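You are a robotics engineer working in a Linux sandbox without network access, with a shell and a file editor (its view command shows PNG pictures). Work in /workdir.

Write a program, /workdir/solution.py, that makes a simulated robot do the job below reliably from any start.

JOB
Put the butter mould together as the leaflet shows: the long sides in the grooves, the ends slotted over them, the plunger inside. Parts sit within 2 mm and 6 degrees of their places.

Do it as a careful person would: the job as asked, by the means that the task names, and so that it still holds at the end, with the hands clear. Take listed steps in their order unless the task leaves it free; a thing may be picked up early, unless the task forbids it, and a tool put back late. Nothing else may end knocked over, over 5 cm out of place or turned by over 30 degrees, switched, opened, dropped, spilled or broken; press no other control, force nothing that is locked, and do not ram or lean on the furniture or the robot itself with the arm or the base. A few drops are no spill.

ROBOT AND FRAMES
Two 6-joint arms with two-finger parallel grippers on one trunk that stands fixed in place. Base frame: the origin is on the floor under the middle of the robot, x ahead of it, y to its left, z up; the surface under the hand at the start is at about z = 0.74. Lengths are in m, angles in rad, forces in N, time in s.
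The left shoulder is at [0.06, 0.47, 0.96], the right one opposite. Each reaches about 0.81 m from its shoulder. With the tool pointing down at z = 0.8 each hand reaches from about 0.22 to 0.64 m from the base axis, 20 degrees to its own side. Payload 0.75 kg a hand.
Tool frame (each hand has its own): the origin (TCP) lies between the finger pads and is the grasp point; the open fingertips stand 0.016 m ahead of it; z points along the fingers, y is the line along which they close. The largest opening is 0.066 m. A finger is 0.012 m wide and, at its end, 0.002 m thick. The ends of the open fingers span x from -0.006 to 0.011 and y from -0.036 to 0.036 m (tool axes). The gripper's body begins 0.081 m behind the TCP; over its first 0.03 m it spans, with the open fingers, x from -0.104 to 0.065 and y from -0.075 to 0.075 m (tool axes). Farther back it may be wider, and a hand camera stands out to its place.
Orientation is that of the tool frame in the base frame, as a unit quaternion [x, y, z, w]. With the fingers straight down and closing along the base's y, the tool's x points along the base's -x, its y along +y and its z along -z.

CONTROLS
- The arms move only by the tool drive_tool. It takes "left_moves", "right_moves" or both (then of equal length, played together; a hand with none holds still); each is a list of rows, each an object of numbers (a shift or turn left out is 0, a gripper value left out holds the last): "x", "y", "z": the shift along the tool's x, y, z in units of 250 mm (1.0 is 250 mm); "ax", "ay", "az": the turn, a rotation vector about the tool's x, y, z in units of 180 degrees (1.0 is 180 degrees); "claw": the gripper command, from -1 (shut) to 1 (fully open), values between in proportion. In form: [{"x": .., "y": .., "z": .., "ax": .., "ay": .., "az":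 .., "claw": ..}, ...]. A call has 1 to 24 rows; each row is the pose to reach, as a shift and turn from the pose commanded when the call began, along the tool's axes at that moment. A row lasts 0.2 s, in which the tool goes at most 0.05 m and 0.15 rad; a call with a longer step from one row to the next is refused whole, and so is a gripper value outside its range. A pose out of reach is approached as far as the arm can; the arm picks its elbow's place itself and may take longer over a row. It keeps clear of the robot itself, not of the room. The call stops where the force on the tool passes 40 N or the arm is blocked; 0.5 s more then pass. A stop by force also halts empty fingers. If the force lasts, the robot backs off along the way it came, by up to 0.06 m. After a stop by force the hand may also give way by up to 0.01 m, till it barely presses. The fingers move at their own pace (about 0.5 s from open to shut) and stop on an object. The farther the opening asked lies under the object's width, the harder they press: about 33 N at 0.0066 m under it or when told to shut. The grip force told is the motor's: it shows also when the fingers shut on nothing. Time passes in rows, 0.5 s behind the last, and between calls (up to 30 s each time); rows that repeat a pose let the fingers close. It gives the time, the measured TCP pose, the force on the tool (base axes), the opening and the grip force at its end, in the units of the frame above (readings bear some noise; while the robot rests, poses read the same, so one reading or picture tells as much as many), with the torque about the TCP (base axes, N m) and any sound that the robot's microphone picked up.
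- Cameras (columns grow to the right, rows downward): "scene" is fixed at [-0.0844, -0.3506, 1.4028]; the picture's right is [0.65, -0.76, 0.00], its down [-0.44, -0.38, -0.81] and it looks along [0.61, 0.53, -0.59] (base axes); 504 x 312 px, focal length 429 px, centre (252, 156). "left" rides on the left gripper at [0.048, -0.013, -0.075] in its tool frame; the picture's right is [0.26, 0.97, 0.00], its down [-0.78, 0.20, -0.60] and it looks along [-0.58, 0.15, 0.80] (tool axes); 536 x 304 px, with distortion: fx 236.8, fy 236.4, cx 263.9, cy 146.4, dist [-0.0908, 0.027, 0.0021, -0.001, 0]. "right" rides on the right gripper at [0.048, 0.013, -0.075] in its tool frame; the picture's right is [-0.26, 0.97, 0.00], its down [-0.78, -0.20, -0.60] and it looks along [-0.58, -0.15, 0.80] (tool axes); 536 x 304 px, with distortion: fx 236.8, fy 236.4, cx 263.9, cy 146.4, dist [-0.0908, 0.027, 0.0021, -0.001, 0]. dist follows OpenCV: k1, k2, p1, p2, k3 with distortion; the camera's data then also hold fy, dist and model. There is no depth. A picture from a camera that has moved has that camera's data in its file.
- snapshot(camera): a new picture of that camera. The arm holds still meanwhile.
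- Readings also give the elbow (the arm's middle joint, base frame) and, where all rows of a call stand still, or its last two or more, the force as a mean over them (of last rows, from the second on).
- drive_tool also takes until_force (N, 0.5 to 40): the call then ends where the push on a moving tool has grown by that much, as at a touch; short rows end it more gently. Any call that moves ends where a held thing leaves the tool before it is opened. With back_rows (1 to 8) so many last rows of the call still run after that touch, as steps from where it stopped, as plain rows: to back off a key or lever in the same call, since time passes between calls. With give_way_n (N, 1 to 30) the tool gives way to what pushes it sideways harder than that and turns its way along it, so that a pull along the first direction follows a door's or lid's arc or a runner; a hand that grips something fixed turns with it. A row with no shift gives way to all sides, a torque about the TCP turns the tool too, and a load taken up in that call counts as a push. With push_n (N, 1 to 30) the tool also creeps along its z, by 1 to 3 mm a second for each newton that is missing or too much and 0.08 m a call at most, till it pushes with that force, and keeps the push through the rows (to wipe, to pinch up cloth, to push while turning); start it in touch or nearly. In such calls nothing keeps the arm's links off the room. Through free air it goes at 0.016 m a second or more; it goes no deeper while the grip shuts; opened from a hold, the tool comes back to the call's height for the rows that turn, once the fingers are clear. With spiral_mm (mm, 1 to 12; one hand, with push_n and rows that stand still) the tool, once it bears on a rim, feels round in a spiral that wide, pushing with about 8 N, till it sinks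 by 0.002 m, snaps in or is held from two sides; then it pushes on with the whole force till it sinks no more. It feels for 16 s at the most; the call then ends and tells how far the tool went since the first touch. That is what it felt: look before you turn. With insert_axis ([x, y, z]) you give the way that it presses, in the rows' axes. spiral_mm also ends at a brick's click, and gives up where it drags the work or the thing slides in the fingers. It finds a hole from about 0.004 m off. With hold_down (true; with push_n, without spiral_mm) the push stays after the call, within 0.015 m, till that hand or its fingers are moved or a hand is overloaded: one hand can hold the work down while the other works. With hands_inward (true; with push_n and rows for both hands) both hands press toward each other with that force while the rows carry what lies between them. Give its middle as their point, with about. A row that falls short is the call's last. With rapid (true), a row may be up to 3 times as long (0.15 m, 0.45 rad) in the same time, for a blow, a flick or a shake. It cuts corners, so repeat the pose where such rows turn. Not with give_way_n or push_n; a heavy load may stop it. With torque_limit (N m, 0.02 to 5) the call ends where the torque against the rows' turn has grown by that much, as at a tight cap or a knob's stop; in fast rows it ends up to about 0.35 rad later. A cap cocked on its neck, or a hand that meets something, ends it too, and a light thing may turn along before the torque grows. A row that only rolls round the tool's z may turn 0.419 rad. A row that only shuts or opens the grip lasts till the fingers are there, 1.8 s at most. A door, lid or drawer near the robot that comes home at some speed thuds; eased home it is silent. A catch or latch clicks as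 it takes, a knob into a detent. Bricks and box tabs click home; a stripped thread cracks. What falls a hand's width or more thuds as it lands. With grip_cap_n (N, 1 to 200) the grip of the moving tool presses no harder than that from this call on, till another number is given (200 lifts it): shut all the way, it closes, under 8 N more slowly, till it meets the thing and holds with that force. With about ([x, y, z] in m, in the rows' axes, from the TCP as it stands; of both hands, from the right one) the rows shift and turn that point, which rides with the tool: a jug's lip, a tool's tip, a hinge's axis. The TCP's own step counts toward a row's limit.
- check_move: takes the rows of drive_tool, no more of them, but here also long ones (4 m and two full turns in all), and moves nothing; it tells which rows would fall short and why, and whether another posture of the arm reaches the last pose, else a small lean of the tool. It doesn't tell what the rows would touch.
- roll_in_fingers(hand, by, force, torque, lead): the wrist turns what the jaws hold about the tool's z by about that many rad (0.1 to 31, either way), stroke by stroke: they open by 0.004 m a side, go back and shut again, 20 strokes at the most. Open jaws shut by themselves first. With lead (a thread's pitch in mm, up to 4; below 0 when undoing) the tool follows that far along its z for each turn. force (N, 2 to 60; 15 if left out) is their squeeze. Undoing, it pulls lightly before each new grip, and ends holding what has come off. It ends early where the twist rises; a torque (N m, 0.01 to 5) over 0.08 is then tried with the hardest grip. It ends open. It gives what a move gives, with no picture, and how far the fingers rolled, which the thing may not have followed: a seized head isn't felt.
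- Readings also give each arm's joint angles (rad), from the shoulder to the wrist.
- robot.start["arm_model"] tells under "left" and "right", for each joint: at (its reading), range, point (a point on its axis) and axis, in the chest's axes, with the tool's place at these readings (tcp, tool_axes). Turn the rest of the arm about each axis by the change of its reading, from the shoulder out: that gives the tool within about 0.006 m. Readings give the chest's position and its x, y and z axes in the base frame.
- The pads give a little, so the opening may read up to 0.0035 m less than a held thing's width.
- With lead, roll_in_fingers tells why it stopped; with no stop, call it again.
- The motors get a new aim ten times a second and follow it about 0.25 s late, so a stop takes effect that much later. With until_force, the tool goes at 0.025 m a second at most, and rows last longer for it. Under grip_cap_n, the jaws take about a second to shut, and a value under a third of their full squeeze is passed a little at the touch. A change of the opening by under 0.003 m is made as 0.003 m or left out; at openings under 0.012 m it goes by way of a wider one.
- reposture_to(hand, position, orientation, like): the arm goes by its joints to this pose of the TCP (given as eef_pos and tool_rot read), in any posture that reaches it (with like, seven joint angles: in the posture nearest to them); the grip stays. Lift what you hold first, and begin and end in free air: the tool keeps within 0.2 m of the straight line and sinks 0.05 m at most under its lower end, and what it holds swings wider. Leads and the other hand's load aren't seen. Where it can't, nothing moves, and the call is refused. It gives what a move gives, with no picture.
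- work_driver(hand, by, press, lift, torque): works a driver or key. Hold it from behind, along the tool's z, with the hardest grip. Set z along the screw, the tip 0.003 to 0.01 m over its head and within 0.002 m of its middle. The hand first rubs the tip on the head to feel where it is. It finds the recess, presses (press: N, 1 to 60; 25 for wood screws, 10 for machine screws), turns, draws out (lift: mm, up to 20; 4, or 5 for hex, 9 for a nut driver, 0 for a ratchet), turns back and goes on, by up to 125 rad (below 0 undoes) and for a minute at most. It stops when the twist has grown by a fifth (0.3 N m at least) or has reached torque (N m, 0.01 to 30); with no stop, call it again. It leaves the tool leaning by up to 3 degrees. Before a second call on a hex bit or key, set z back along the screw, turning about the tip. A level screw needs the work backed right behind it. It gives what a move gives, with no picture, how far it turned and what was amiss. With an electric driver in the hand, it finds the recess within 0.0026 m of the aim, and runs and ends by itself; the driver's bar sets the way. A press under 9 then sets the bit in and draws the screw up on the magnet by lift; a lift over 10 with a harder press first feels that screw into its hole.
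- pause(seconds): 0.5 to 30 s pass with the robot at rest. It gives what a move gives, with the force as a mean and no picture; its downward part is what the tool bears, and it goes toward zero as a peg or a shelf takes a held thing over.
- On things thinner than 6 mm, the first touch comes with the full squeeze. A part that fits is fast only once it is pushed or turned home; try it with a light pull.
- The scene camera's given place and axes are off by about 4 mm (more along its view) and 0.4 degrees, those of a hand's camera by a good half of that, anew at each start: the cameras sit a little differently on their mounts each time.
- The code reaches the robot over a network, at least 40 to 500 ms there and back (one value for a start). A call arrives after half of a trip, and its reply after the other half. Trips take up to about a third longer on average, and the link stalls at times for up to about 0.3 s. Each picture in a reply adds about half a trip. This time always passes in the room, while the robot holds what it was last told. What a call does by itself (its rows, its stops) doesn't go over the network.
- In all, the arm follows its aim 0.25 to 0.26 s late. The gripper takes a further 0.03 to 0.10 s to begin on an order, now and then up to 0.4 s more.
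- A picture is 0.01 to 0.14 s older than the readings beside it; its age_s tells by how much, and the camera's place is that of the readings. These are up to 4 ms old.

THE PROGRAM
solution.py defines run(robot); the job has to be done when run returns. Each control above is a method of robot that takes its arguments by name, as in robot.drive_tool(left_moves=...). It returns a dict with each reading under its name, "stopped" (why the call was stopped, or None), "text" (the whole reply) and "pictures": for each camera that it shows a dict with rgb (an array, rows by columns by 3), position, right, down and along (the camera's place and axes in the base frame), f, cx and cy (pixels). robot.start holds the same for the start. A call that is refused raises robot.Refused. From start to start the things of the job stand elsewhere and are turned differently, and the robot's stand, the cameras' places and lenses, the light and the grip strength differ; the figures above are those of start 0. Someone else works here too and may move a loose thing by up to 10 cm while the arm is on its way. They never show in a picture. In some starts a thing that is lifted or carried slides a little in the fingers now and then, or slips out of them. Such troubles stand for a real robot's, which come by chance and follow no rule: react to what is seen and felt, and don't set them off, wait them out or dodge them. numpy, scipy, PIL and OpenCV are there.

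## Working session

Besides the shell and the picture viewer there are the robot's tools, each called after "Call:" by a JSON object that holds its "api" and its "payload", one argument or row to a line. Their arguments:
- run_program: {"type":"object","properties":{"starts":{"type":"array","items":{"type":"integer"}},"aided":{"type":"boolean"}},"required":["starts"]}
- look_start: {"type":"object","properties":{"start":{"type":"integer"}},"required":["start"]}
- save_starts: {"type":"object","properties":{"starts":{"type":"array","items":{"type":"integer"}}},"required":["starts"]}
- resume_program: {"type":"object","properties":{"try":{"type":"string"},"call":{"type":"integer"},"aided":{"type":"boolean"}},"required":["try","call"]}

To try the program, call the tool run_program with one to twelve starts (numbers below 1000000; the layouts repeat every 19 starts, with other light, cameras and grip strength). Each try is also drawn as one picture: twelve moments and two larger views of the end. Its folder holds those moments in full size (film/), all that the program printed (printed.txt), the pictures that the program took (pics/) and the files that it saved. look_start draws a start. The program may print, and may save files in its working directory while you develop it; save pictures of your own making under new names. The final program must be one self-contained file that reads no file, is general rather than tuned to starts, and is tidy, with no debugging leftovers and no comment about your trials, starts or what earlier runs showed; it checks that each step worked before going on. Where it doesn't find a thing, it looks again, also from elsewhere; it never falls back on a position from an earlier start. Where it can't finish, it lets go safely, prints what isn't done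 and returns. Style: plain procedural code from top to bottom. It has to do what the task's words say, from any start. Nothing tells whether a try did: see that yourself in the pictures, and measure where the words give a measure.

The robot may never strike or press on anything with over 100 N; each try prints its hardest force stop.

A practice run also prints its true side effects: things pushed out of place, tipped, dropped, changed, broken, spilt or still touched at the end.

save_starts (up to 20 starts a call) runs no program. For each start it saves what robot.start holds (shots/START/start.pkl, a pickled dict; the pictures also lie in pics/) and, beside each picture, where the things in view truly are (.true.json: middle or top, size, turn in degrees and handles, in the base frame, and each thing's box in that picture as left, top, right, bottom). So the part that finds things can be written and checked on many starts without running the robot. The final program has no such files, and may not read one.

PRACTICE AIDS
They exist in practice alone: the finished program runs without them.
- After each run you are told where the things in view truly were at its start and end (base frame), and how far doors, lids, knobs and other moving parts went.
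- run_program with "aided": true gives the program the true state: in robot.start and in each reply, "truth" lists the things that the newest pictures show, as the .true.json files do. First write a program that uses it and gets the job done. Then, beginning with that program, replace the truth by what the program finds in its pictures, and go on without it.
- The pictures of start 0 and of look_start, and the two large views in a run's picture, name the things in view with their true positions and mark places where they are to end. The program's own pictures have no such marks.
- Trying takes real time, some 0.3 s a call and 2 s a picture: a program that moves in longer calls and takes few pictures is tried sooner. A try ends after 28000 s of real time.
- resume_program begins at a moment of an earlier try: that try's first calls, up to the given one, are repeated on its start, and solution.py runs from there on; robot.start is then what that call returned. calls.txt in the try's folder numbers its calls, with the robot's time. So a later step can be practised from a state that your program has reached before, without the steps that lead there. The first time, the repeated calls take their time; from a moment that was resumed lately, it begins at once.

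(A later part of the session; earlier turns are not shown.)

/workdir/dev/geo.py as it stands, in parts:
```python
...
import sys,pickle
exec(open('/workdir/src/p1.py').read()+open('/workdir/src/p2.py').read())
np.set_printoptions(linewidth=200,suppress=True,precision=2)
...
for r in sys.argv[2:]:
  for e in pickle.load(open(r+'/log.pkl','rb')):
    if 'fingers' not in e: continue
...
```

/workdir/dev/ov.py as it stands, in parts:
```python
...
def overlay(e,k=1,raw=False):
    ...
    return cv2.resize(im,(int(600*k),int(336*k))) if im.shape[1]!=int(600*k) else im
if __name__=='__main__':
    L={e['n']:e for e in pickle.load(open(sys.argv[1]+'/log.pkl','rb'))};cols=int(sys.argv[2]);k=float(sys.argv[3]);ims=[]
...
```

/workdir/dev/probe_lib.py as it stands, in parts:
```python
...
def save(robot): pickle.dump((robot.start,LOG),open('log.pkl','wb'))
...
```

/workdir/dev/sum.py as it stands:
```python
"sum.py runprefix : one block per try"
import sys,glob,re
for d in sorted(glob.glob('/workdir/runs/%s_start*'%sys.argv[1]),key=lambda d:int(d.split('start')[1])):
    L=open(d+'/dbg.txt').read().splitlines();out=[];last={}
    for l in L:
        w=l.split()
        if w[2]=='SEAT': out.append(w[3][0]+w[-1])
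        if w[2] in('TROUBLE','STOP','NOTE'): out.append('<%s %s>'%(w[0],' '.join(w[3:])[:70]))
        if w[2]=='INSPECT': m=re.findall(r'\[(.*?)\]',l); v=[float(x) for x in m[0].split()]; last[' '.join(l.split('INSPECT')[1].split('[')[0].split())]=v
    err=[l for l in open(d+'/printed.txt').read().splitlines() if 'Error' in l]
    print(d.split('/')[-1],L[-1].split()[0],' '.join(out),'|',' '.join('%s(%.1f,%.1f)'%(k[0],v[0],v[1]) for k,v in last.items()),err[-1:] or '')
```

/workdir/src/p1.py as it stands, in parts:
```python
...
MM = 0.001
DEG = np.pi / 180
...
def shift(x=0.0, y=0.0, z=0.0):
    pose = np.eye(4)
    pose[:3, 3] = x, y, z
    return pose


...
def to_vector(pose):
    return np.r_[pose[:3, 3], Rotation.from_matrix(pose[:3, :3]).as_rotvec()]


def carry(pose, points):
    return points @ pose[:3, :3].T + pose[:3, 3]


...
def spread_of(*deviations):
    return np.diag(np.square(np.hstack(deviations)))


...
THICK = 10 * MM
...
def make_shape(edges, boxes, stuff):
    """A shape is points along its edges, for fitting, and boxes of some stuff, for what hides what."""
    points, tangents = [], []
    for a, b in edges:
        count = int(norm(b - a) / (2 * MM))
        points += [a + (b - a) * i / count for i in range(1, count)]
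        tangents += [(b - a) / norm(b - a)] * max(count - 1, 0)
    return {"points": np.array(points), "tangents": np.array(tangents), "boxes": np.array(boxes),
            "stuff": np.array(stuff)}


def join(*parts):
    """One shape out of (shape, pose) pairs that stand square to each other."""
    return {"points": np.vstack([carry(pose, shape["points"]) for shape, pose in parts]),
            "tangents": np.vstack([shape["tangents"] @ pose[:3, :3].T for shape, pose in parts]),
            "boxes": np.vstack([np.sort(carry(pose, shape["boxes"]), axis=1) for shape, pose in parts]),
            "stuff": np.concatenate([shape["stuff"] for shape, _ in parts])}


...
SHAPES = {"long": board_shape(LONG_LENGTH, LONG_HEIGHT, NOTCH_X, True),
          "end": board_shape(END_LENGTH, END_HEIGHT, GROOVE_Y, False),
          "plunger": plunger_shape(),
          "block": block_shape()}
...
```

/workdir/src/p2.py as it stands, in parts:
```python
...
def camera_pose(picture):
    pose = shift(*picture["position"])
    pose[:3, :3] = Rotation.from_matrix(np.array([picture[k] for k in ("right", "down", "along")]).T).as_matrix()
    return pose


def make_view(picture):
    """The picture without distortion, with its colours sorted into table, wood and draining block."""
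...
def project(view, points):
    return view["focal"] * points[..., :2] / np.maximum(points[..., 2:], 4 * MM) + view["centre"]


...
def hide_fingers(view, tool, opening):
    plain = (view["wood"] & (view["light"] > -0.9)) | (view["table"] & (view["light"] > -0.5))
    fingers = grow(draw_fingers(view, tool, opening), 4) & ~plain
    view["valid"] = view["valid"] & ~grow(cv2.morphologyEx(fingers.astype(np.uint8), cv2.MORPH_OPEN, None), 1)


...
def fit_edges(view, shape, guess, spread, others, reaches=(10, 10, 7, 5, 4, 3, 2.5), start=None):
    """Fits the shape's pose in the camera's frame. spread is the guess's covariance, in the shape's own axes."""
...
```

```bash
cd /workdir; echo == 0; grep -E "part long|SEAT|INSPECT|CHECK" runs/019_start0/dbg.txt | sed 's/ sd [0-9. ]*/ /' | cut -c1-140 | head -70
```

```text
== 0
c7 p2 CHECKPOINT fetch long 2
c16 p6 part long 2 ok m0.96 s83 moved [0.0 -0.0 0.5 | -0.28 0.02 -0.19] true-est [-2. -0.  0.] tilt 1
c16 p6 CHECKPOINT fit_in long 2
c19 p7 part long 2 ok m0.90 s68 moved [0.0 -0.1 -0.8 | 0.30 1.08 -0.65] true-est [-5. -1. -4.] tilt 4
c21 p8 part long 2 ok m0.87 s52 moved [-0.7 0.2 -1.1 | -0.07 0.82 0.21] true-est [-7.  1. -2.] tilt 2
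c23 p9 part long 2 ok m0.97 s52 moved [-0.7 0.4 -0.7 | 0.13 0.70 0.24] true-est [-9.  1. -1.] tilt 2
c25 p10 part long 2 ok m0.96 s60 moved [-0.2 0.0 0.1 | 0.04 0.15 0.22] true-est [-9.  1.  1.] tilt 1
c28 p11 part long 2 ok m0.95 s58 moved [-0.1 -0.0 -0.0 | -0.04 0.09 0.13] true-est [-10.   1.   1.] tilt 1
c30 p11 SEAT long 2 0 5.3
c32 p12 part long 2 ok m0.96 s52 moved [0.0 0.0 0.4 | 0.04 -0.38 0.13] true-est [-10.   1.   1.] tilt 2
c34 p13 part long 2 ok m0.97 s54 moved [0.0 0.0 0.5 | 0.08 -0.38 0.16] true-est [-11.   2.   1.] tilt 1
c36 p14 part long 2 ok m0.93 s52 moved [0.1 -0.1 0.5 | -0.03 -0.43 0.11] true-est [-10.   1.   1.] tilt 2
c38 p15 part long 2 ok m0.96 s60 moved [0.1 -0.1 0.5 | -0.02 -0.41 0.14] true-est [-10.   2.   1.] tilt 2
c41 p16 part long 2 ok m0.96 s53 moved [0.1 0.1 0.5 | 0.11 -0.41 0.16] true-est [-10.   1.   2.] tilt 1
c44 p17 part long 2 ok m0.98 s63 moved [0.1 -0.1 0.5 | -0.02 -0.42 0.14] true-est [-11.   2.   1.] tilt 2
c47 p18 part long 2 ok m0.94 s51 moved [0.1 0.1 0.5 | 0.14 -0.38 0.13] true-est [-10.   1.   1.] tilt 1
c49 p19 part long 2 ok m0.96 s53 moved [0.0 0.1 0.5 | 0.14 -0.37 0.14] true-est [-10.   1.   1.] tilt 1
c51 p20 part long 2 ok m0.95 s61 moved [0.0 -0.0 0.5 | 0.05 -0.38 0.14] true-est [-10.   2.   1.] tilt 2
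c53 p21 part long 2 ok m0.95 s61 moved [0.1 -0.0 0.4 | 0.00 -0.45 0.12] true-est [-10.   2.   1.] tilt 1
c57 p21 SEAT long 2 1 -1.5
c60 p21 CHECKPOINT inspect
c62 p22 part long 2 ok m0.89 s40 moved [0.2 0.4 -0.0 | -0.04 0.03 -0.11] true-est [-7. -1. -0.] tilt 0
c64 p23 part long 2 ok m0.81 s35 moved [0.0 0.1 -0.0 | -0.00 -0.01 0.05] true-est [-7. -1. -0.] tilt 0
c64 p23 INSPECT long 2 [-0.14 -0.21 -0.01 -0.03  0.01  0.23] [-0.1 33.3 15.0 | 0.00 0.00 0.00]
c64 p23 CHECKPOINT fetch long 1
c73 p27 part long 1 ok m0.97 s85 moved [0.3 0.7 0.1 | 0.86 -0.44 -0.02] true-est [-3. -0.  1.] tilt 1
c73 p27 CHECKPOINT fit_in long 1
c76 p28 part long 1 ok m0.96 s78 moved [-0.7 -0.6 -0.8 | -0.59 1.55 -0.40] true-est [-2. -3. -3.] tilt 3
c78 p29 part long 1 ok m0.94 s59 moved [-0.7 0.0 -1.0 | -0.29 0.83 0.22] true-est [-1. -3. -2.] tilt 2
c80 p30 part long 1 ok m0.94 s58 moved [-0.2 0.1 0.0 | 0.10 0.21 0.07] true-est [-2. -3. -1.] tilt 1
c83 p31 part long 1 ok m0.90 s48 moved [-0.2 0.2 0.0 | 0.15 0.15 0.25] true-est [-1. -3.  0.] tilt 1
c85 p32 part long 1 ok m0.93 s57 moved [-0.2 0.2 -0.0 | 0.15 0.14 0.22] true-est [-1. -3. -1.] tilt 1
c87 p33 part long 1 ok m0.92 s56 moved [-0.2 0.3 0.1 | 0.19 0.09 0.40] true-est [-1. -2. -0.] tilt 1
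c89 p34 part long 1 ok m0.91 s49 moved [-0.1 0.2 0.0 | 0.10 0.04 0.32] true-est [-2. -3. -1.] tilt 1
c91 p35 part long 1 ok m0.93 s58 moved [-0.1 0.2 0.0 | 0.14 0.04 0.26] true-est [-1. -3. -0.] tilt 1
c93 p36 part long 1 ok m0.92 s50 moved [-0.2 0.2 0.1 | 0.13 0.11 0.24] true-est [-2. -3. -0.] tilt 1
c96 p36 SEAT long 1 0 0.9
c99 p36 CHECKPOINT inspect
c101 p37 part long 1 ok m0.89 s83 moved [1.0 0.7 0.4 | 0.12 0.17 -0.24] true-est [-4. -1. -0.] tilt 0
c101 p37 part long 2 ok m0.93 s48 moved [-0.1 -0.1 -0.0 | 0.02 0.02 0.10] true-est [-3. -3.  0.] tilt 0
c103 p38 part long 1 ok m0.89 s69 moved [1.3 0.3 0.2 | 0.06 -0.12 0.21] true-est [-5. -1. -0.] tilt 0
c103 p38 part long 2 ok m0.80 s34 moved [-0.2 -0.2 -0.0 | 0.02 -0.02 -0.09] true-est [-4. -2.  0.] tilt 0
c103 p38 INSPECT long 1 [ 0.12 -0.31  0.43  0.13  0.03 -0.07] [0.1 -33.8 15.0 | 0.00 0.00 0.00]
c103 p38 INSPECT long 2 [-0.27 -0.31 -0.02  0.02  0.    0.09] [-0.3 33.2 15.0 | 0.00 0.00 0.00]
c103 p38 CHECKPOINT fetch end 2
c134 p48 CHECKPOINT fit_in end 2
c156 p52 SEAT end 2 0 6.4
c174 p54 SEAT end 2 1 5.3
c186 p56 SEAT end 2 2 29.6
c206 p60 SEAT end 2 3 13.0
c208 p61 CHECKPOINT recover
c216 p61 CHECKPOINT fetch end 2
c216 p61 CHECKPOINT fit_in end 2
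c220 p63 CHECKPOINT recover
c228 p63 CHECKPOINT fetch end 2
c228 p63 CHECKPOINT fit_in end 2
c232 p65 CHECKPOINT recover
c240 p65 CHECKPOINT fetch end 2
c240 p65 CHECKPOINT fit_in end 2
c246 p68 CHECKPOINT recover
c254 p68 CHECKPOINT fetch end 2
c254 p68 CHECKPOINT fit_in end 2
c260 p71 CHECKPOINT recover
c268 p71 CHECKPOINT fetch end 2
c268 p71 CHECKPOINT fit_in end 2
c274 p74 CHECKPOINT recover
```

```bash
cd /workdir; grep -E "part end" runs/019_start3/dbg.txt | sed 's/ sd [0-9. ]*/ /' | cut -c1-140 | head -8;  grep -E "part end" runs/019_start0/dbg.txt | sed 's/ sd [0-9. ]*/ /' | cut -c1-140 | head -7; python dev/ov.py runs/019_start3 2 1.3 41r 42r 43r 44
```

```text
c95 p33 part end 2 ok m0.96 s65 moved [-0.6 0.3 -1.7 | -0.05 0.47 -0.01] true-est [ 1.  6. -2.] tilt 0
c98 p34 part end 2 ok m0.98 s58 moved [0.0 0.1 -0.4 | 0.21 -0.36 0.06] true-est [ 1.  6. -0.] tilt 1
c116 p39 part end 2 ok m0.85 s56 moved [0.7 0.3 -0.9 | -1.45 0.32 -0.55] true-est [ 1.  3. -8.] tilt 3
c118 p40 part end 2 ok m0.80 s45 moved [0.6 0.2 -0.5 | -0.66 0.25 -0.44] true-est [  1.   3. -12.] tilt 4
c120 p41 part end 2 ok m0.73 s39 moved [0.2 -0.1 -0.2 | -0.02 0.17 -0.03] true-est [  3.   4. -11.] tilt 4
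c122 p42 part end 2 ok m0.70 s36 moved [0.2 -0.1 -0.0 | -0.13 0.15 0.12] true-est [  2.   5. -11.] tilt 4
c130 p43 part end 2 ok m0.72 s36 moved [-0.1 -0.3 0.1 | -0.30 0.14 0.51] true-est [  4.   3. -11.] tilt 2
c134 p44 part end 2 ok m0.73 s36 moved [-0.1 -0.2 0.1 | -0.20 0.16 0.55] true-est [  4.   4. -10.] tilt 2
c114 p42 part end 2 ok m0.97 s73 moved [0.4 0.3 0.7 | 0.67 -0.35 -0.02] true-est [5. 1. 0.] tilt 1
c116 p43 part end 2 ok m0.87 s49 moved [-0.1 0.4 -0.7 | -2.48 0.13 0.41] true-est [  5.  -1. -13.] tilt 3
c134 p48 part end 2 ok m1.00 s68 moved [-0.7 -0.7 0.9 | -0.99 0.66 -0.02] true-est [-5. -2.  1.] tilt 1
c136 p49 part end 2 ok m0.75 s42 moved [0.7 0.8 -0.7 | -0.36 0.15 -0.76] true-est [-2. -1. -7.] tilt 3
c138 p50 part end 2 ok m0.95 s33 moved [-0.0 0.0 -0.4 | 0.15 0.15 -0.09] true-est [-1.  0. -6.] tilt 3
c140 p51 part end 2 ok m0.91 s33 moved [0.1 -0.0 -0.4 | 0.06 0.25 0.04] true-est [-2.  1. -5.] tilt 3
c142 p52 part end 2 ok m0.91 s34 moved [0.1 -0.0 -0.4 | 0.04 0.27 0.06] true-est [-2.  0. -5.] tilt 3
```

View /workdir/dev/z1.png

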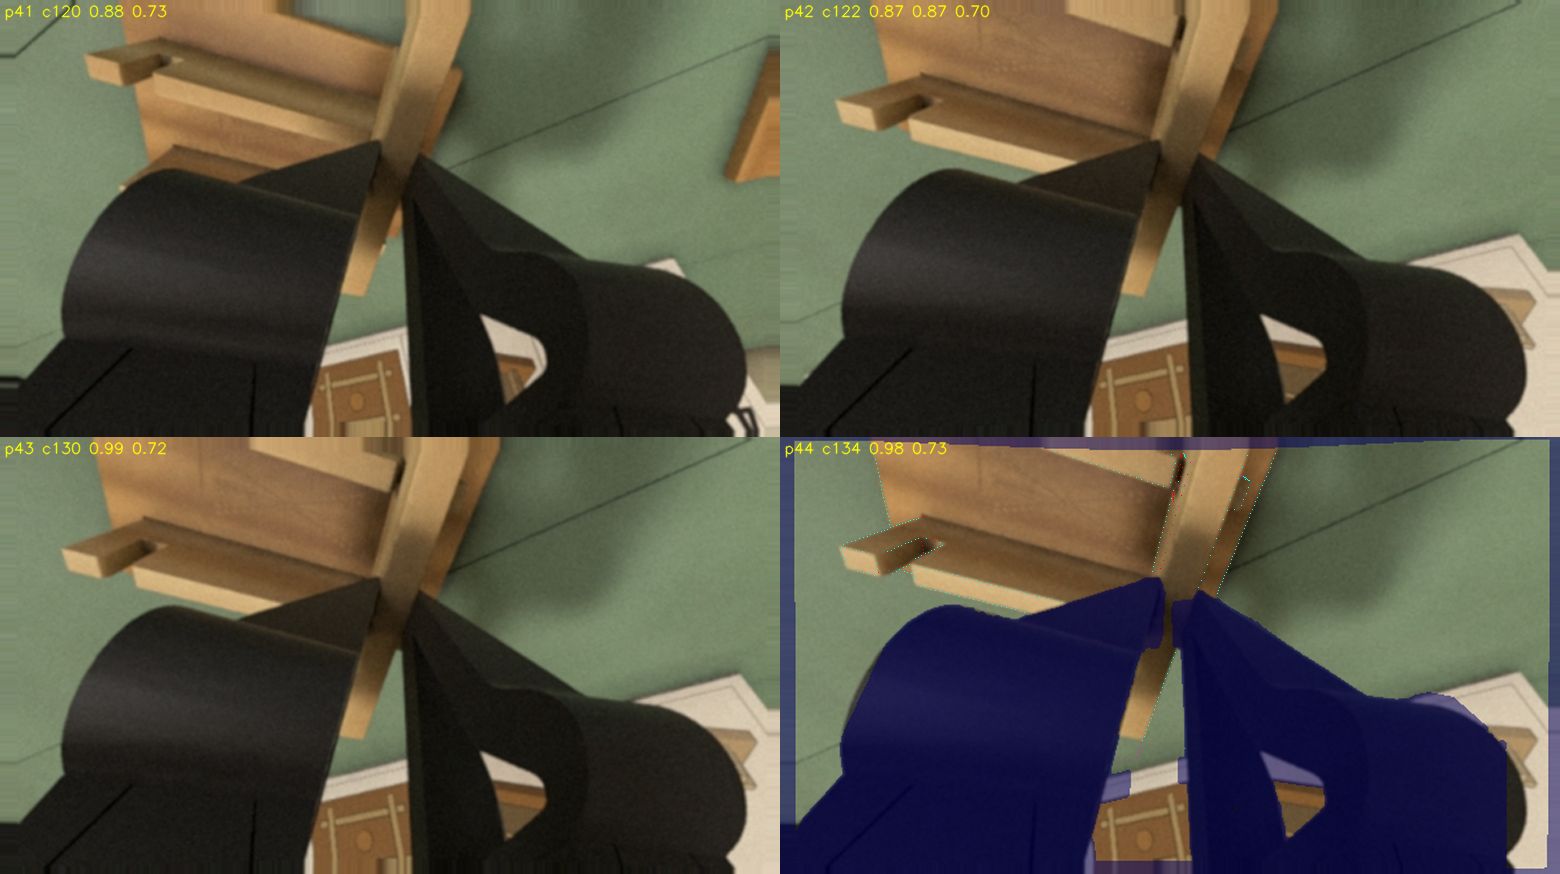

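```bash
cd /workdir
cat > dev/t_hold.py <<'EOF'
import sys,pickle
exec(open('/workdir/src/p1.py').read()+open('/workdir/src/p2.py').read())
np.set_printoptions(linewidth=200,suppress=True,precision=2)
def held(d):
    for e in pickle.load(open(d+'/log.pkl','rb')):
        for f in e['fits']:
            n=len(f['shape']['points']);k=[k for k in('long','end','plunger') if len(SHAPES[k]['points'])==n]
            if k and not f['k'] and not f['a'] and 'fingers' in e and abs(e['fingers'][1]-(.028 if k[0]=='plunger' else .01))<.004: yield e,f,k[0]
if __name__=='__main__':
  for d in sys.argv[1:]:
    R={}
    for e,f,k in held(d):
        v=make_view(e['picture']);hide_fingers(v,*e['fingers']);g=f['guess'];grip=inv(g)@e['fingers'][0]
        # prior about the TCP
        S=spread_of(1.5*MM,.5*MM,5*MM,2*DEG,3*DEG,.7*DEG);Rm=grip[:3,:3];p=grip[:3,3]
        A=np.zeros((6,6));A[:3,:3]=A[3:,3:]=Rm;A[:3,3:]=np.cross(p,Rm.T).T
        fit=fit_edges(v,SHAPES[k],g,A@S@A.T,f['others'])
        o=to_vector(inv(g)@fit['pose'])/np.repeat([MM,DEG],3)*([1,1,1,1,1,1] if grip[0,0]>0 else [-1,-1,1,-1,-1,1])
        R.setdefault(k,[]).append(np.r_[o,fit['match'],np.sqrt(np.diag(fit['spread']))/np.repeat([MM,DEG],3)])
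    for k,r in R.items(): r=np.array(r);print(d[-7:],k,len(r),'mean',r.mean(0)[:7],'sd',r.std(0)[:6],'claimed',r.mean(0)[7:])
EOF
python dev/t_hold.py runs/019_start1 runs/019_start2 runs/019_start4 runs/019_start5 runs/017_start9
python - <<'EOF'
exec(open('/workdir/src/p1.py').read()+open('/workdir/src/p2.py').read())
import pickle
s=pickle.load(open('/workdir/shots/0/start.pkl','rb'));p=s['pictures']['left'];v=make_view(p)
T=shift(*s['left_eef_pos']);T[:3,:3]=Rotation.from_quat(s['left_tool_rot']).as_matrix()
C=inv(camera_pose(p))@T
for z in(-18,-8,2,44):
  for y in(-5,5):
    xs=[x for x in range(-120,70) if (lambda q:0<q[1]<335 and 0<q[0]<599 and v['valid'][int(q[1]),int(q[0])])(project(v,carry(C,np.array([x,y,z])*MM)))]
    print(z,y,xs[0],xs[-1])
EOF
```

```text
_start1 long 13 mean [-0.1  -0.18  0.1  -0.24  0.08 -0.04  0.93] sd [0.64 0.2  0.62 0.28 0.46 0.14] claimed [0.65 0.16 0.65 0.22 0.5  0.12]
_start1 end 15 mean [-0.32 -0.19  0.22 -0.23  0.2  -0.05  0.98] sd [0.4  0.26 0.61 0.26 0.42 0.18] claimed [0.67 0.2  0.62 0.26 0.8  0.18]
_start1 plunger 7 mean [ 0.15 -0.15  0.49  0.17 -0.11  0.04  0.94] sd [0.77 0.89 2.   0.61 0.55 0.17] claimed [0.13 0.21 0.4  0.85 0.35 0.25]
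_start2 long 10 mean [ 0.28 -0.12  0.46 -0.17 -0.25  0.09  0.92] sd [0.4  0.33 0.43 0.38 0.33 0.09] claimed [0.6  0.18 0.6  0.22 0.5  0.1 ]
_start2 end 15 mean [-0.1  -0.09  0.08 -0.08  0.48 -0.06  0.98] sd [0.35 0.26 0.56 0.21 0.37 0.13] claimed [0.55 0.18 0.63 0.24 0.84 0.18]
_start2 plunger 4 mean [-0.36  0.47  0.81  0.27  0.26 -0.08  0.95] sd [0.52 0.61 1.39 0.51 0.38 0.18] claimed [0.14 0.18 0.41 0.91 0.36 0.23]
_start4 long 12 mean [ 0.97 -0.14 -0.8  -0.02 -1.08  0.09  0.93] sd [2.04 0.43 1.61 0.27 2.44 0.59] claimed [0.58 0.19 0.55 0.24 0.41 0.13]
_start4 end 3 mean [ 0.39  0.13  0.6   0.22 -0.15 -0.02  0.98] sd [0.89 0.05 4.4  0.36 1.23 0.2 ] claimed [0.62 0.13 0.61 0.23 0.69 0.19]
_start5 long 12 mean [ 0.14 -0.27  0.43 -0.29 -0.13  0.03  0.91] sd [0.21 0.3  0.41 0.39 0.17 0.1 ] claimed [0.56 0.17 0.57 0.23 0.44 0.12]
_start9 long 17 mean [ 0.13 -0.2   0.41 -0.09 -0.12  0.03  0.93] sd [0.37 0.55 0.72 0.25 0.31 0.11] claimed [0.55 0.2  0.59 0.25 0.5  0.12]
_start9 end 16 mean [-0.31 -0.25  0.61 -0.26  0.35 -0.01  0.87] sd [1.22 0.45 1.42 0.34 1.1  0.26] claimed [0.72 0.18 0.62 0.26 0.81 0.2 ]
_start9 plunger 6 mean [-0.22  0.25  1.28  0.2   0.16 -0.    0.95] sd [1.1  0.46 2.35 0.36 0.82 0.05] claimed [0.37 0.72 0.98 1.13 0.5  0.32]
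-18 -5 -120 45
-18 5 -120 48
-8 -5 -120 44
-8 5 -120 47
2 -5 -120 43
2 5 -120 46
44 -5 -120 40
44 5 -120 43
```

```bash
cd /workdir; python - <<'EOF'
s=open('/workdir/src/p1.py').read()
s=s.replace('''        count = int(norm(b - a) / (2 * MM))
''','''        count = int(norm(b - a) / (MM if abs(norm(b - a) - THICK) < MM else 2 * MM))
''')
open('/workdir/src/p1.py','w').write(s)
s=open('/workdir/dev/t_hold.py').read()
s=s.replace("n=len(f['shape']['points']);k=[k for k in('long','end','plunger') if len(SHAPES[k]['points'])==n]","b=f['shape']['boxes'];k=[k for k in('long','end','plunger') if b.shape==SHAPES[k]['boxes'].shape and abs(b-SHAPES[k]['boxes']).max()<1e-5]")
open('/workdir/dev/t_hold.py','w').write(s)
EOF
cat > dev/t_slide.py <<'EOF'
import sys,re
sys.argv,args=sys.argv[:1],sys.argv[1:]
exec(open('/workdir/dev/t_hold.py').read().split("if __name__")[0])
def about(grip,*sd):
    A=np.kron(np.eye(2),grip[:3,:3]);A[:3,3:]=np.cross(grip[:3,3],grip[:3,:3].T).T
    return A@spread_of(*sd)@A.T
for d in args:
    txt=open(d+'/dbg.txt').read();cur=None;lastc=-99;lastk=None
    for e,f,k in held(d):
        v=make_view(e['picture']);hide_fingers(v,*e['fingers']);tool=e['fingers'][0]
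        line=re.search(r'c%d p%d part %s.*true-est (.*)'%(e['call'],e['n'],k),txt)
        new=e['n']-lastc>2 or k!=lastk;lastc=e['n'];lastk=k
        if new: cur=f['guess'];print()
        elif e['n']%3: continue
        grip=inv(cur)@tool;res=[]
        t=fit_edges(v,SHAPES[k],cur,about(grip,.3*MM,.5*MM,.3*MM,.5*DEG,.2*DEG,.5*DEG),f['others'],(4,4,3,2.5))
        for z in(0,4,8,12,16,-4):
            g=tool@shift(z=z*MM)@inv(tool)@cur
            res.append(fit_edges(v,SHAPES[k],g,about(inv(g)@tool,1.5*MM,.5*MM,4*MM,2*DEG,3*DEG,.7*DEG),f['others']))
        b=max(res,key=lambda r:r['match']+r['support']/400)
        c=np.array([0,0,.028]);o=carry(inv(f['guess'])@b['pose'],c)-c
        print(d[-1],'p%d'%e['n'],k[0],'stay %.2f/%.0f |'%(t['match'],t['support']),' '.join('%.2f/%.0f@%.0f'%(r['match'],r['support'],-(carry(inv(cur)@r['pose'],c)-c)[2]/MM) for r in res),'| new-old',np.round(o/MM,1),np.round(to_vector(inv(f['guess'])@b['pose'])[3:]/DEG,1),line and line.group(1))
        if b['match']+b['support']/400>t['match']+t['support']/400+.04: cur=b['pose']
EOF
python dev/t_slide.py runs/019_start0 runs/019_start3 | cut -c1-200
```

```text
0 p6 l stay 0.95/96 | 0.96/99@-1 0.96/99@-1 0.86/95@1 0.86/93@1 0.86/93@2 0.96/100@-1 | new-old [-0.4 -0.   1.3] [-0.1  0.6 -0. ] [-2. -0.  0.] tilt 1
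0 p9 l stay 0.70/46 | 0.92/62@1 0.92/62@1 0.92/62@1 0.80/55@4 0.43/23@15 0.81/55@1 | new-old [-0.9  0.3 -0.1] [0.4 1.3 0.5] [-9.  1. -1.] tilt 2
0 p12 l stay 0.86/59 | 0.92/63@-0 0.84/59@3 0.84/60@3 0.84/60@3 0.85/60@3 0.93/63@-0 | new-old [-0.4 -0.1  1. ] [ 0.2 -0.1  0.2] [-10.   1.   1.] tilt 2
0 p15 l stay 0.93/73 | 0.93/73@0 0.93/73@0 0.79/61@3 0.79/61@3 0.59/36@8 0.93/73@-0 | new-old [-0.5 -0.2  1.1] [ 0.1 -0.   0.2] [-10.   2.   1.] tilt 2
0 p18 l stay 0.93/64 | 0.93/64@0 0.93/64@0 0.82/57@3 0.81/55@3 0.82/57@3 0.93/64@0 | new-old [-0.3 -0.   0.9] [ 0.3 -0.2  0.2] [-10.   1.   1.] tilt 1
0 p21 l stay 0.92/72 | 0.92/72@0 0.92/73@0 0.76/60@3 0.76/59@3 0.76/59@3 0.92/72@0 | new-old [-0.2 -0.1  0.7] [ 0.1 -0.3  0.2] [-10.   2.   1.] tilt 1

0 p27 l stay 0.95/95 | 0.95/96@-1 0.95/96@-0 0.88/91@2 0.86/91@3 0.84/88@7 0.95/97@-1 | new-old [-0.2  0.2  0.8] [1.1 0.  0.1] [-3. -0.  1.] tilt 1
0 p30 l stay 0.74/52 | 0.92/71@1 0.92/71@1 0.92/71@1 0.51/28@12 0.41/22@13 0.92/71@1 | new-old [-0.4  0.   0.4] [0.2 0.4 0.2] [-2. -3. -1.] tilt 1
0 p33 l stay 0.90/68 | 0.91/70@-0 0.90/68@-0 0.90/69@0 0.80/60@3 0.40/22@11 0.90/69@-0 | new-old [-0.4  0.2  0.5] [0.4 0.4 0.5] [-1. -2. -0.] tilt 1
0 p36 l stay 0.91/64 | 0.91/63@-0 0.90/63@-0 0.91/64@0 0.79/54@3 0.55/31@9 0.90/63@-0 | new-old [-0.3  0.1  0.3] [0.2 0.3 0.3] [-2. -3. -0.] tilt 1

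0 p42 e stay 0.97/78 | 0.96/77@-1 0.97/78@-1 0.97/78@-1 0.97/78@-1 0.96/77@-0 0.97/79@-1 | new-old [0.2 0.  0.7] [ 0.7 -0.5  0. ] [5. 1. 0.] tilt 1

0 p48 e stay 0.89/65 | 1.00/72@-1 0.99/71@-1 0.99/71@-1 0.99/72@-1 1.00/73@-0 1.00/72@-1 | new-old [-0.3 -0.2  1.1] [-1.1  0.6  0. ] [-5. -2.  1.] tilt 1
0 p51 e stay 0.88/31 | 0.97/42@6 0.97/41@6 0.97/41@6 0.97/41@6 0.97/41@7 0.98/43@6 | new-old [-0.1 -0.8 -4.6] [ 1.  -1.   0.4] [-2.  1. -5.] tilt 3
0 p54 e stay 0.97/43 | 0.98/42@1 0.98/42@1 0.98/43@1 0.98/44@2 0.98/44@2 0.98/42@0 | new-old [-0.6 -1.1 -6.1] [ 1.2 -0.4  0.5] [-2.  1. -4.] tilt 2
0 p57 e stay 0.96/42 | 0.97/42@0 0.97/42@1 0.97/43@1 0.97/43@1 0.74/34@2 0.97/42@0 | new-old [-0.7 -1.  -5.6] [1.3 0.1 0.5] [-2.  2. -4.] tilt 2
0 p60 e stay 0.90/34 | 0.98/43@5 0.97/43@6 0.98/43@6 0.85/45@7 0.88/44@7 0.98/43@5 | new-old [-0.6 -1.6 -9.9] [ 1.9 -1.8  0.5] [-2.  3. -9.] tilt 4
0 p66 e stay 0.91/56 | 0.90/55@-0 0.90/55@-0 0.90/55@0 0.92/56@0 0.92/56@1 0.90/54@-1 | new-old [ -0.9  -1.7 -10.6] [ 2.1 -2.5  0.6] [ -2.   2. -10.] tilt 4
0 p69 e stay 0.95/53 | 0.93/52@-0 0.95/52@-0 0.93/54@0 0.93/54@0 0.93/54@1 0.93/52@-1 | new-old [-0.8 -1.5 -9.7] [ 2.1 -2.2  0.5] [ -2.   1. -10.] tilt 4
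0 p72 e stay 0.92/50 | 0.99/57@2 0.99/57@2 0.99/57@3 0.99/58@3 0.99/58@3 0.99/58@2 | new-old [ -0.4  -1.3 -11.8] [ 1.9 -3.   0.5] [ -2.   1. -13.] tilt 5

3 p6 l stay 0.94/107 | 0.94/108@-1 0.94/109@-1 0.70/85@3 0.71/86@4 0.69/85@4 0.93/109@-1 | new-old [-0.1  0.6  0.9] [0.6 0.2 0.1] [-1.  6. -1.] tilt 0
3 p9 l stay 0.66/57 | 0.69/68@-0 0.92/83@3 0.81/64@3 0.79/61@3 0.34/18@16 0.68/68@-0 | new-old [-1.6  0.9 -1.9] [-0.   1.5  1.2] [-2.  6. -2.] tilt 2

3 p17 l stay 0.94/110 | 0.94/108@-1 0.94/108@-1 0.70/84@3 0.69/84@4 0.69/86@4 0.94/107@-1 | new-old [-0.2  0.2  0.9] [ 0.5 -0.  -0. ] [-0.  5. -0.] tilt 1
3 p18 l stay 0.70/70 | 0.93/99@1 0.93/99@1 0.92/98@1 0.84/89@4 0.84/89@4 0.71/75@-2 | new-old [-0.8 -0.  -1.3] [-0.2  3.2  0.3] [ 2.  3. -3.] tilt 4
3 p21 l stay 0.52/41 | 0.86/65@2 0.85/65@2 0.86/67@2 0.69/52@4 0.41/25@10 0.53/46@-3 | new-old [-1.1  0.1 -1.3] [0.4 3.3 0.1] [ 4.  2. -2.] tilt 4
3 p24 l stay 0.52/52 | 0.87/76@-2 0.87/76@-1 0.72/66@1 0.72/66@2 0.34/27@7 0.87/75@-2 | new-old [-0.1 -0.   0.2] [0.  0.  0.1] [ 2.  3. -1.] tilt 1

3 p33 e stay 0.80/59 | 0.97/72@2 0.97/72@2 0.97/71@2 0.93/68@2 0.93/69@3 0.97/72@2 | new-old [-0.6  0.3 -1.9] [0.  0.3 0. ] [ 1.  6. -2.] tilt 0

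3 p39 e stay 0.77/56 | 0.96/73@8 0.98/75@8 0.98/74@8 0.98/75@8 0.96/74@8 0.98/74@8 | new-old [ 0.8 -0.3 -8.1] [-0.1 -1.8  0. ] [ 1.  3. -8.] tilt 3
3 p42 e stay 0.74/43 | 0.98/56@4 0.99/56@4 0.98/56@4 0.98/56@5 0.98/56@5 0.99/56@4 | new-old [ -0.5  -1.4 -10.5] [ 1.8 -3.1  0.9] [  2.   5. -11.] tilt 4
3 p45 e stay 0.74/49 | 0.98/56@-0 0.98/56@-0 0.98/55@-0 0.98/55@0 0.98/56@0 0.98/57@-1 | new-old [-1.6 -1.5 -9.8] [ 1.7 -1.   0.8] [  4.   3. -10.] tilt 2
3 p48 e stay 0.77/48 | 0.98/57@1 0.98/57@1 0.98/57@1 0.98/57@1 0.98/56@2 0.98/56@0 | new-old [ -0.9  -1.5 -10.4] [ 1.9 -2.3  0.7] [  3.   4. -10.] tilt 4
```

```bash
cd /workdir; sed 's/ sd [0-9. ]*/ /' runs/019_start4/dbg.txt | grep -E "^c1(1[5-9]|2|3|4[0-3])[0-9]? " | cut -c1-150;  sed 's/ sd [0-9. ]*/ /' runs/019_start5/dbg.txt | grep -E "^c(8[5-9]|9[0-9]|10[0-9]) " | cut -c1-150; python dev/ov.py runs/019_start4 2 1.2 3 4 40 41; cp dev/z1.png dev/z2.png; python dev/ov.py runs/019_start5 2 1.2 25-28
```

```text
c121 p38 sight left end 2 ok fits 1 m0.97 s72 z1.9 moved [12.6 -1.4 0.0 | 0.00 0.00 -0.73] 
c123 p39 sight left end 2 ok fits 1 m0.98 s117 z1.3 moved [1.3 2.2 -0.0 | -0.00 0.00 -0.17] 
c125 p40 sight left end 2 ok fits 1 m0.97 s136 z0.8 moved [0.1 -0.0 0.0 | -0.00 -0.00 -0.01] 
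c127 p41 sight left end 2 ok fits 1 m0.96 s134 z0.4 moved [-0.1 0.1 -0.0 | -0.00 -0.00 0.01] 
c130 p42 part end 2 ok m0.93 s69 moved [-0.5 -0.0 2.4 | -1.09 -0.45 -0.44] true-est [-3. -6.  3.] tilt 1
c130 p42 CHECKPOINT fit_in end 2
c133 p43 sight left base FAILED fits 5 m0.07 s9 z1.2 moved [0.0 0.0 0.0 | 0.00 0.00 0.00] 
c133 p43 TROUBLE the base has moved
c133 p43 CHECKPOINT recover
c141 p43 CHECKPOINT fetch end 2
c141 p43 CHECKPOINT fit_in end 2
c143 p44 sight left base FAILED fits 5 m0.13 s20 z0.3 moved [0.0 0.0 0.0 | 0.00 0.00 0.00] 
c143 p44 TROUBLE the base has moved
c143 p44 CHECKPOINT recover
c85 p28 sight left base ok fits 1 m0.95 s266 z0.9 moved [0.5 -0.3 -0.0 | 0.00 0.00 0.07] 
c85 p28 part long 1 ok m0.86 s40 moved [-0.1 -0.3 -0.0 | 0.05 -0.01 -0.24] true-est [-3. -2.  0.] tilt 0
c85 p28 VIEW long 1 0.86 [-0.73 -0.66  0.    0.06 -0.02 -0.16]
c85 p28 part long 2 ok m0.97 s74 moved [1.2 0.2 0.1 | -0.03 -0.03 -0.38] true-est [-3. -0. -0.] tilt 0
c85 p28 VIEW long 2 0.97 [-0.34 -0.25  0.14 -0.02 -0.03 -0.3 ]
c85 p28 INSPECT long 1 [-0.73 -0.51 -0.01  0.02  0.    0.04] [-0.7 33.0 15.0 | 0.00 0.00 0.00]
c85 p28 INSPECT long 2 [-0.81 -0.01  0.32  0.03  0.02 -0.29] [-0.8 -33.5 15.0 | 0.00 0.00 0.00]
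c85 p28 CHECKPOINT fetch end 2
c89 p29 sight right end rack ok fits 1 m0.98 s184 z0.9 moved [-0.8 -1.9 0.0 | 0.00 0.00 0.41] 
c91 p30 sight right end rack ok fits 1 m0.97 s119 z0.8 moved [0.1 0.2 -0.0 | 0.00 0.00 -0.01] 
c93 p31 sight right end rack FAILED fits 5 m0.79 s122 z0.6 moved [-0.0 0.0 0.0 | 0.00 -0.00 0.00] 
c93 p31 TROUBLE the end rack has moved
c93 p31 CHECKPOINT recover
c106 p32 sight left base ok fits 1 m0.96 s254 z1.3 moved [-0.0 -0.4 -0.0 | -0.01 -0.00 -0.03] 
c106 p32 CHECKPOINT fetch end 2
```

View /workdir/dev/z2.png

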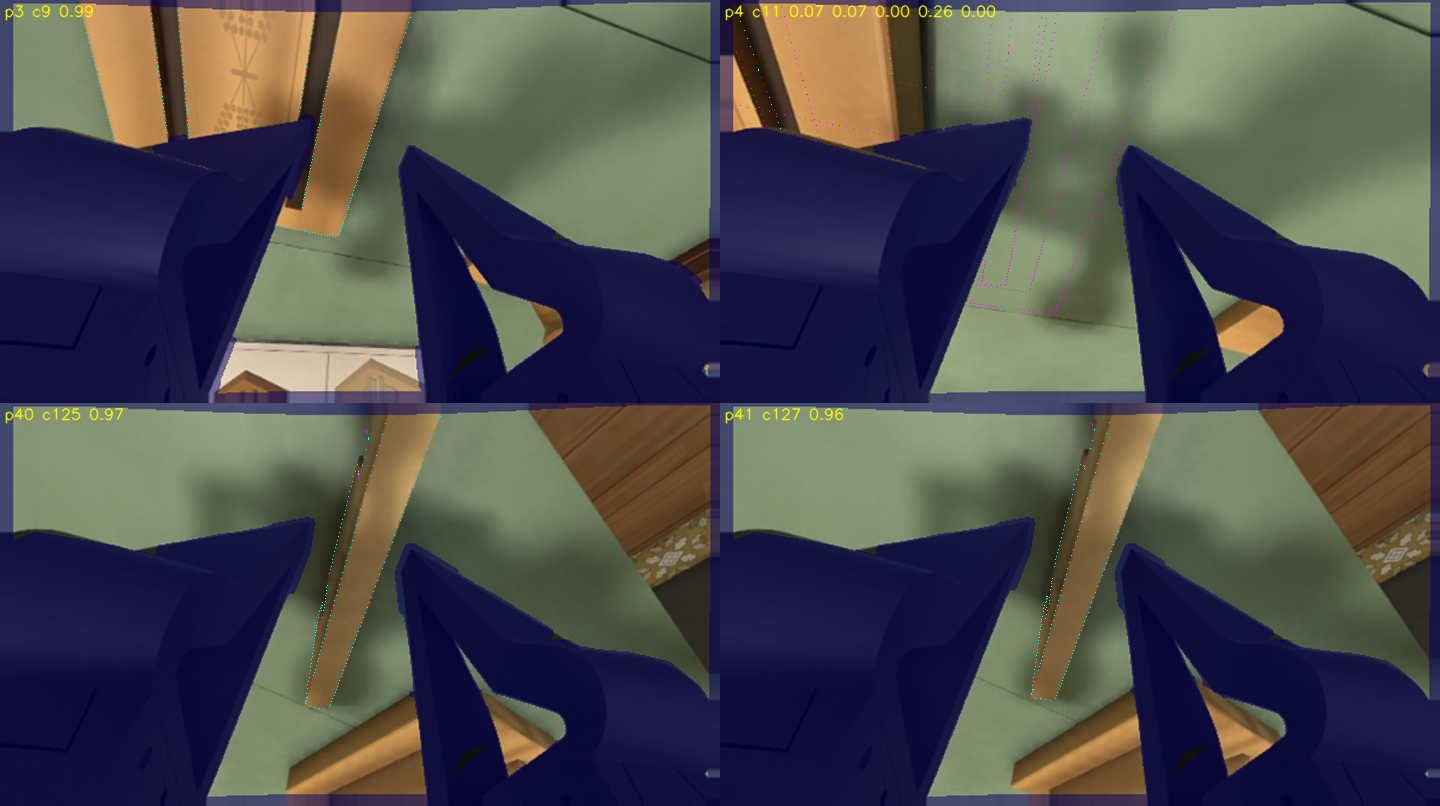

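```bash
cd /workdir; python - <<'EOF'
import sys;sys.argv=['x']
exec(open('/workdir/dev/ov.py').read().split("if __name__")[0])
A={e['n']:e for e in pickle.load(open('runs/019_start4/log.pkl','rb'))};B={e['n']:e for e in pickle.load(open('runs/019_start5/log.pkl','rb'))}
def first(e): return dict(e,fits=e['fits'][:1])
print([round(f['fit']['match'],2) for f in A[43]['fits']],[round(f['fit']['match'],2) for f in B[31]['fits']])
ims=[overlay(first(A[43]),1.2),overlay(first(A[44]),1.2),overlay(first(B[30]),1.2),overlay(first(B[31]),1.2)]
Image.fromarray(np.vstack([np.hstack(ims[:2]),np.hstack(ims[2:])])).save('dev/z1.png')
EOF
```

```text
[np.float64(0.6), np.float64(0.61), np.float64(0.62), np.float64(0.24), np.float64(0.07)] [np.float64(0.69), np.float64(0.69), np.float64(0.71), np.float64(0.66), np.float64(0.79)]
```

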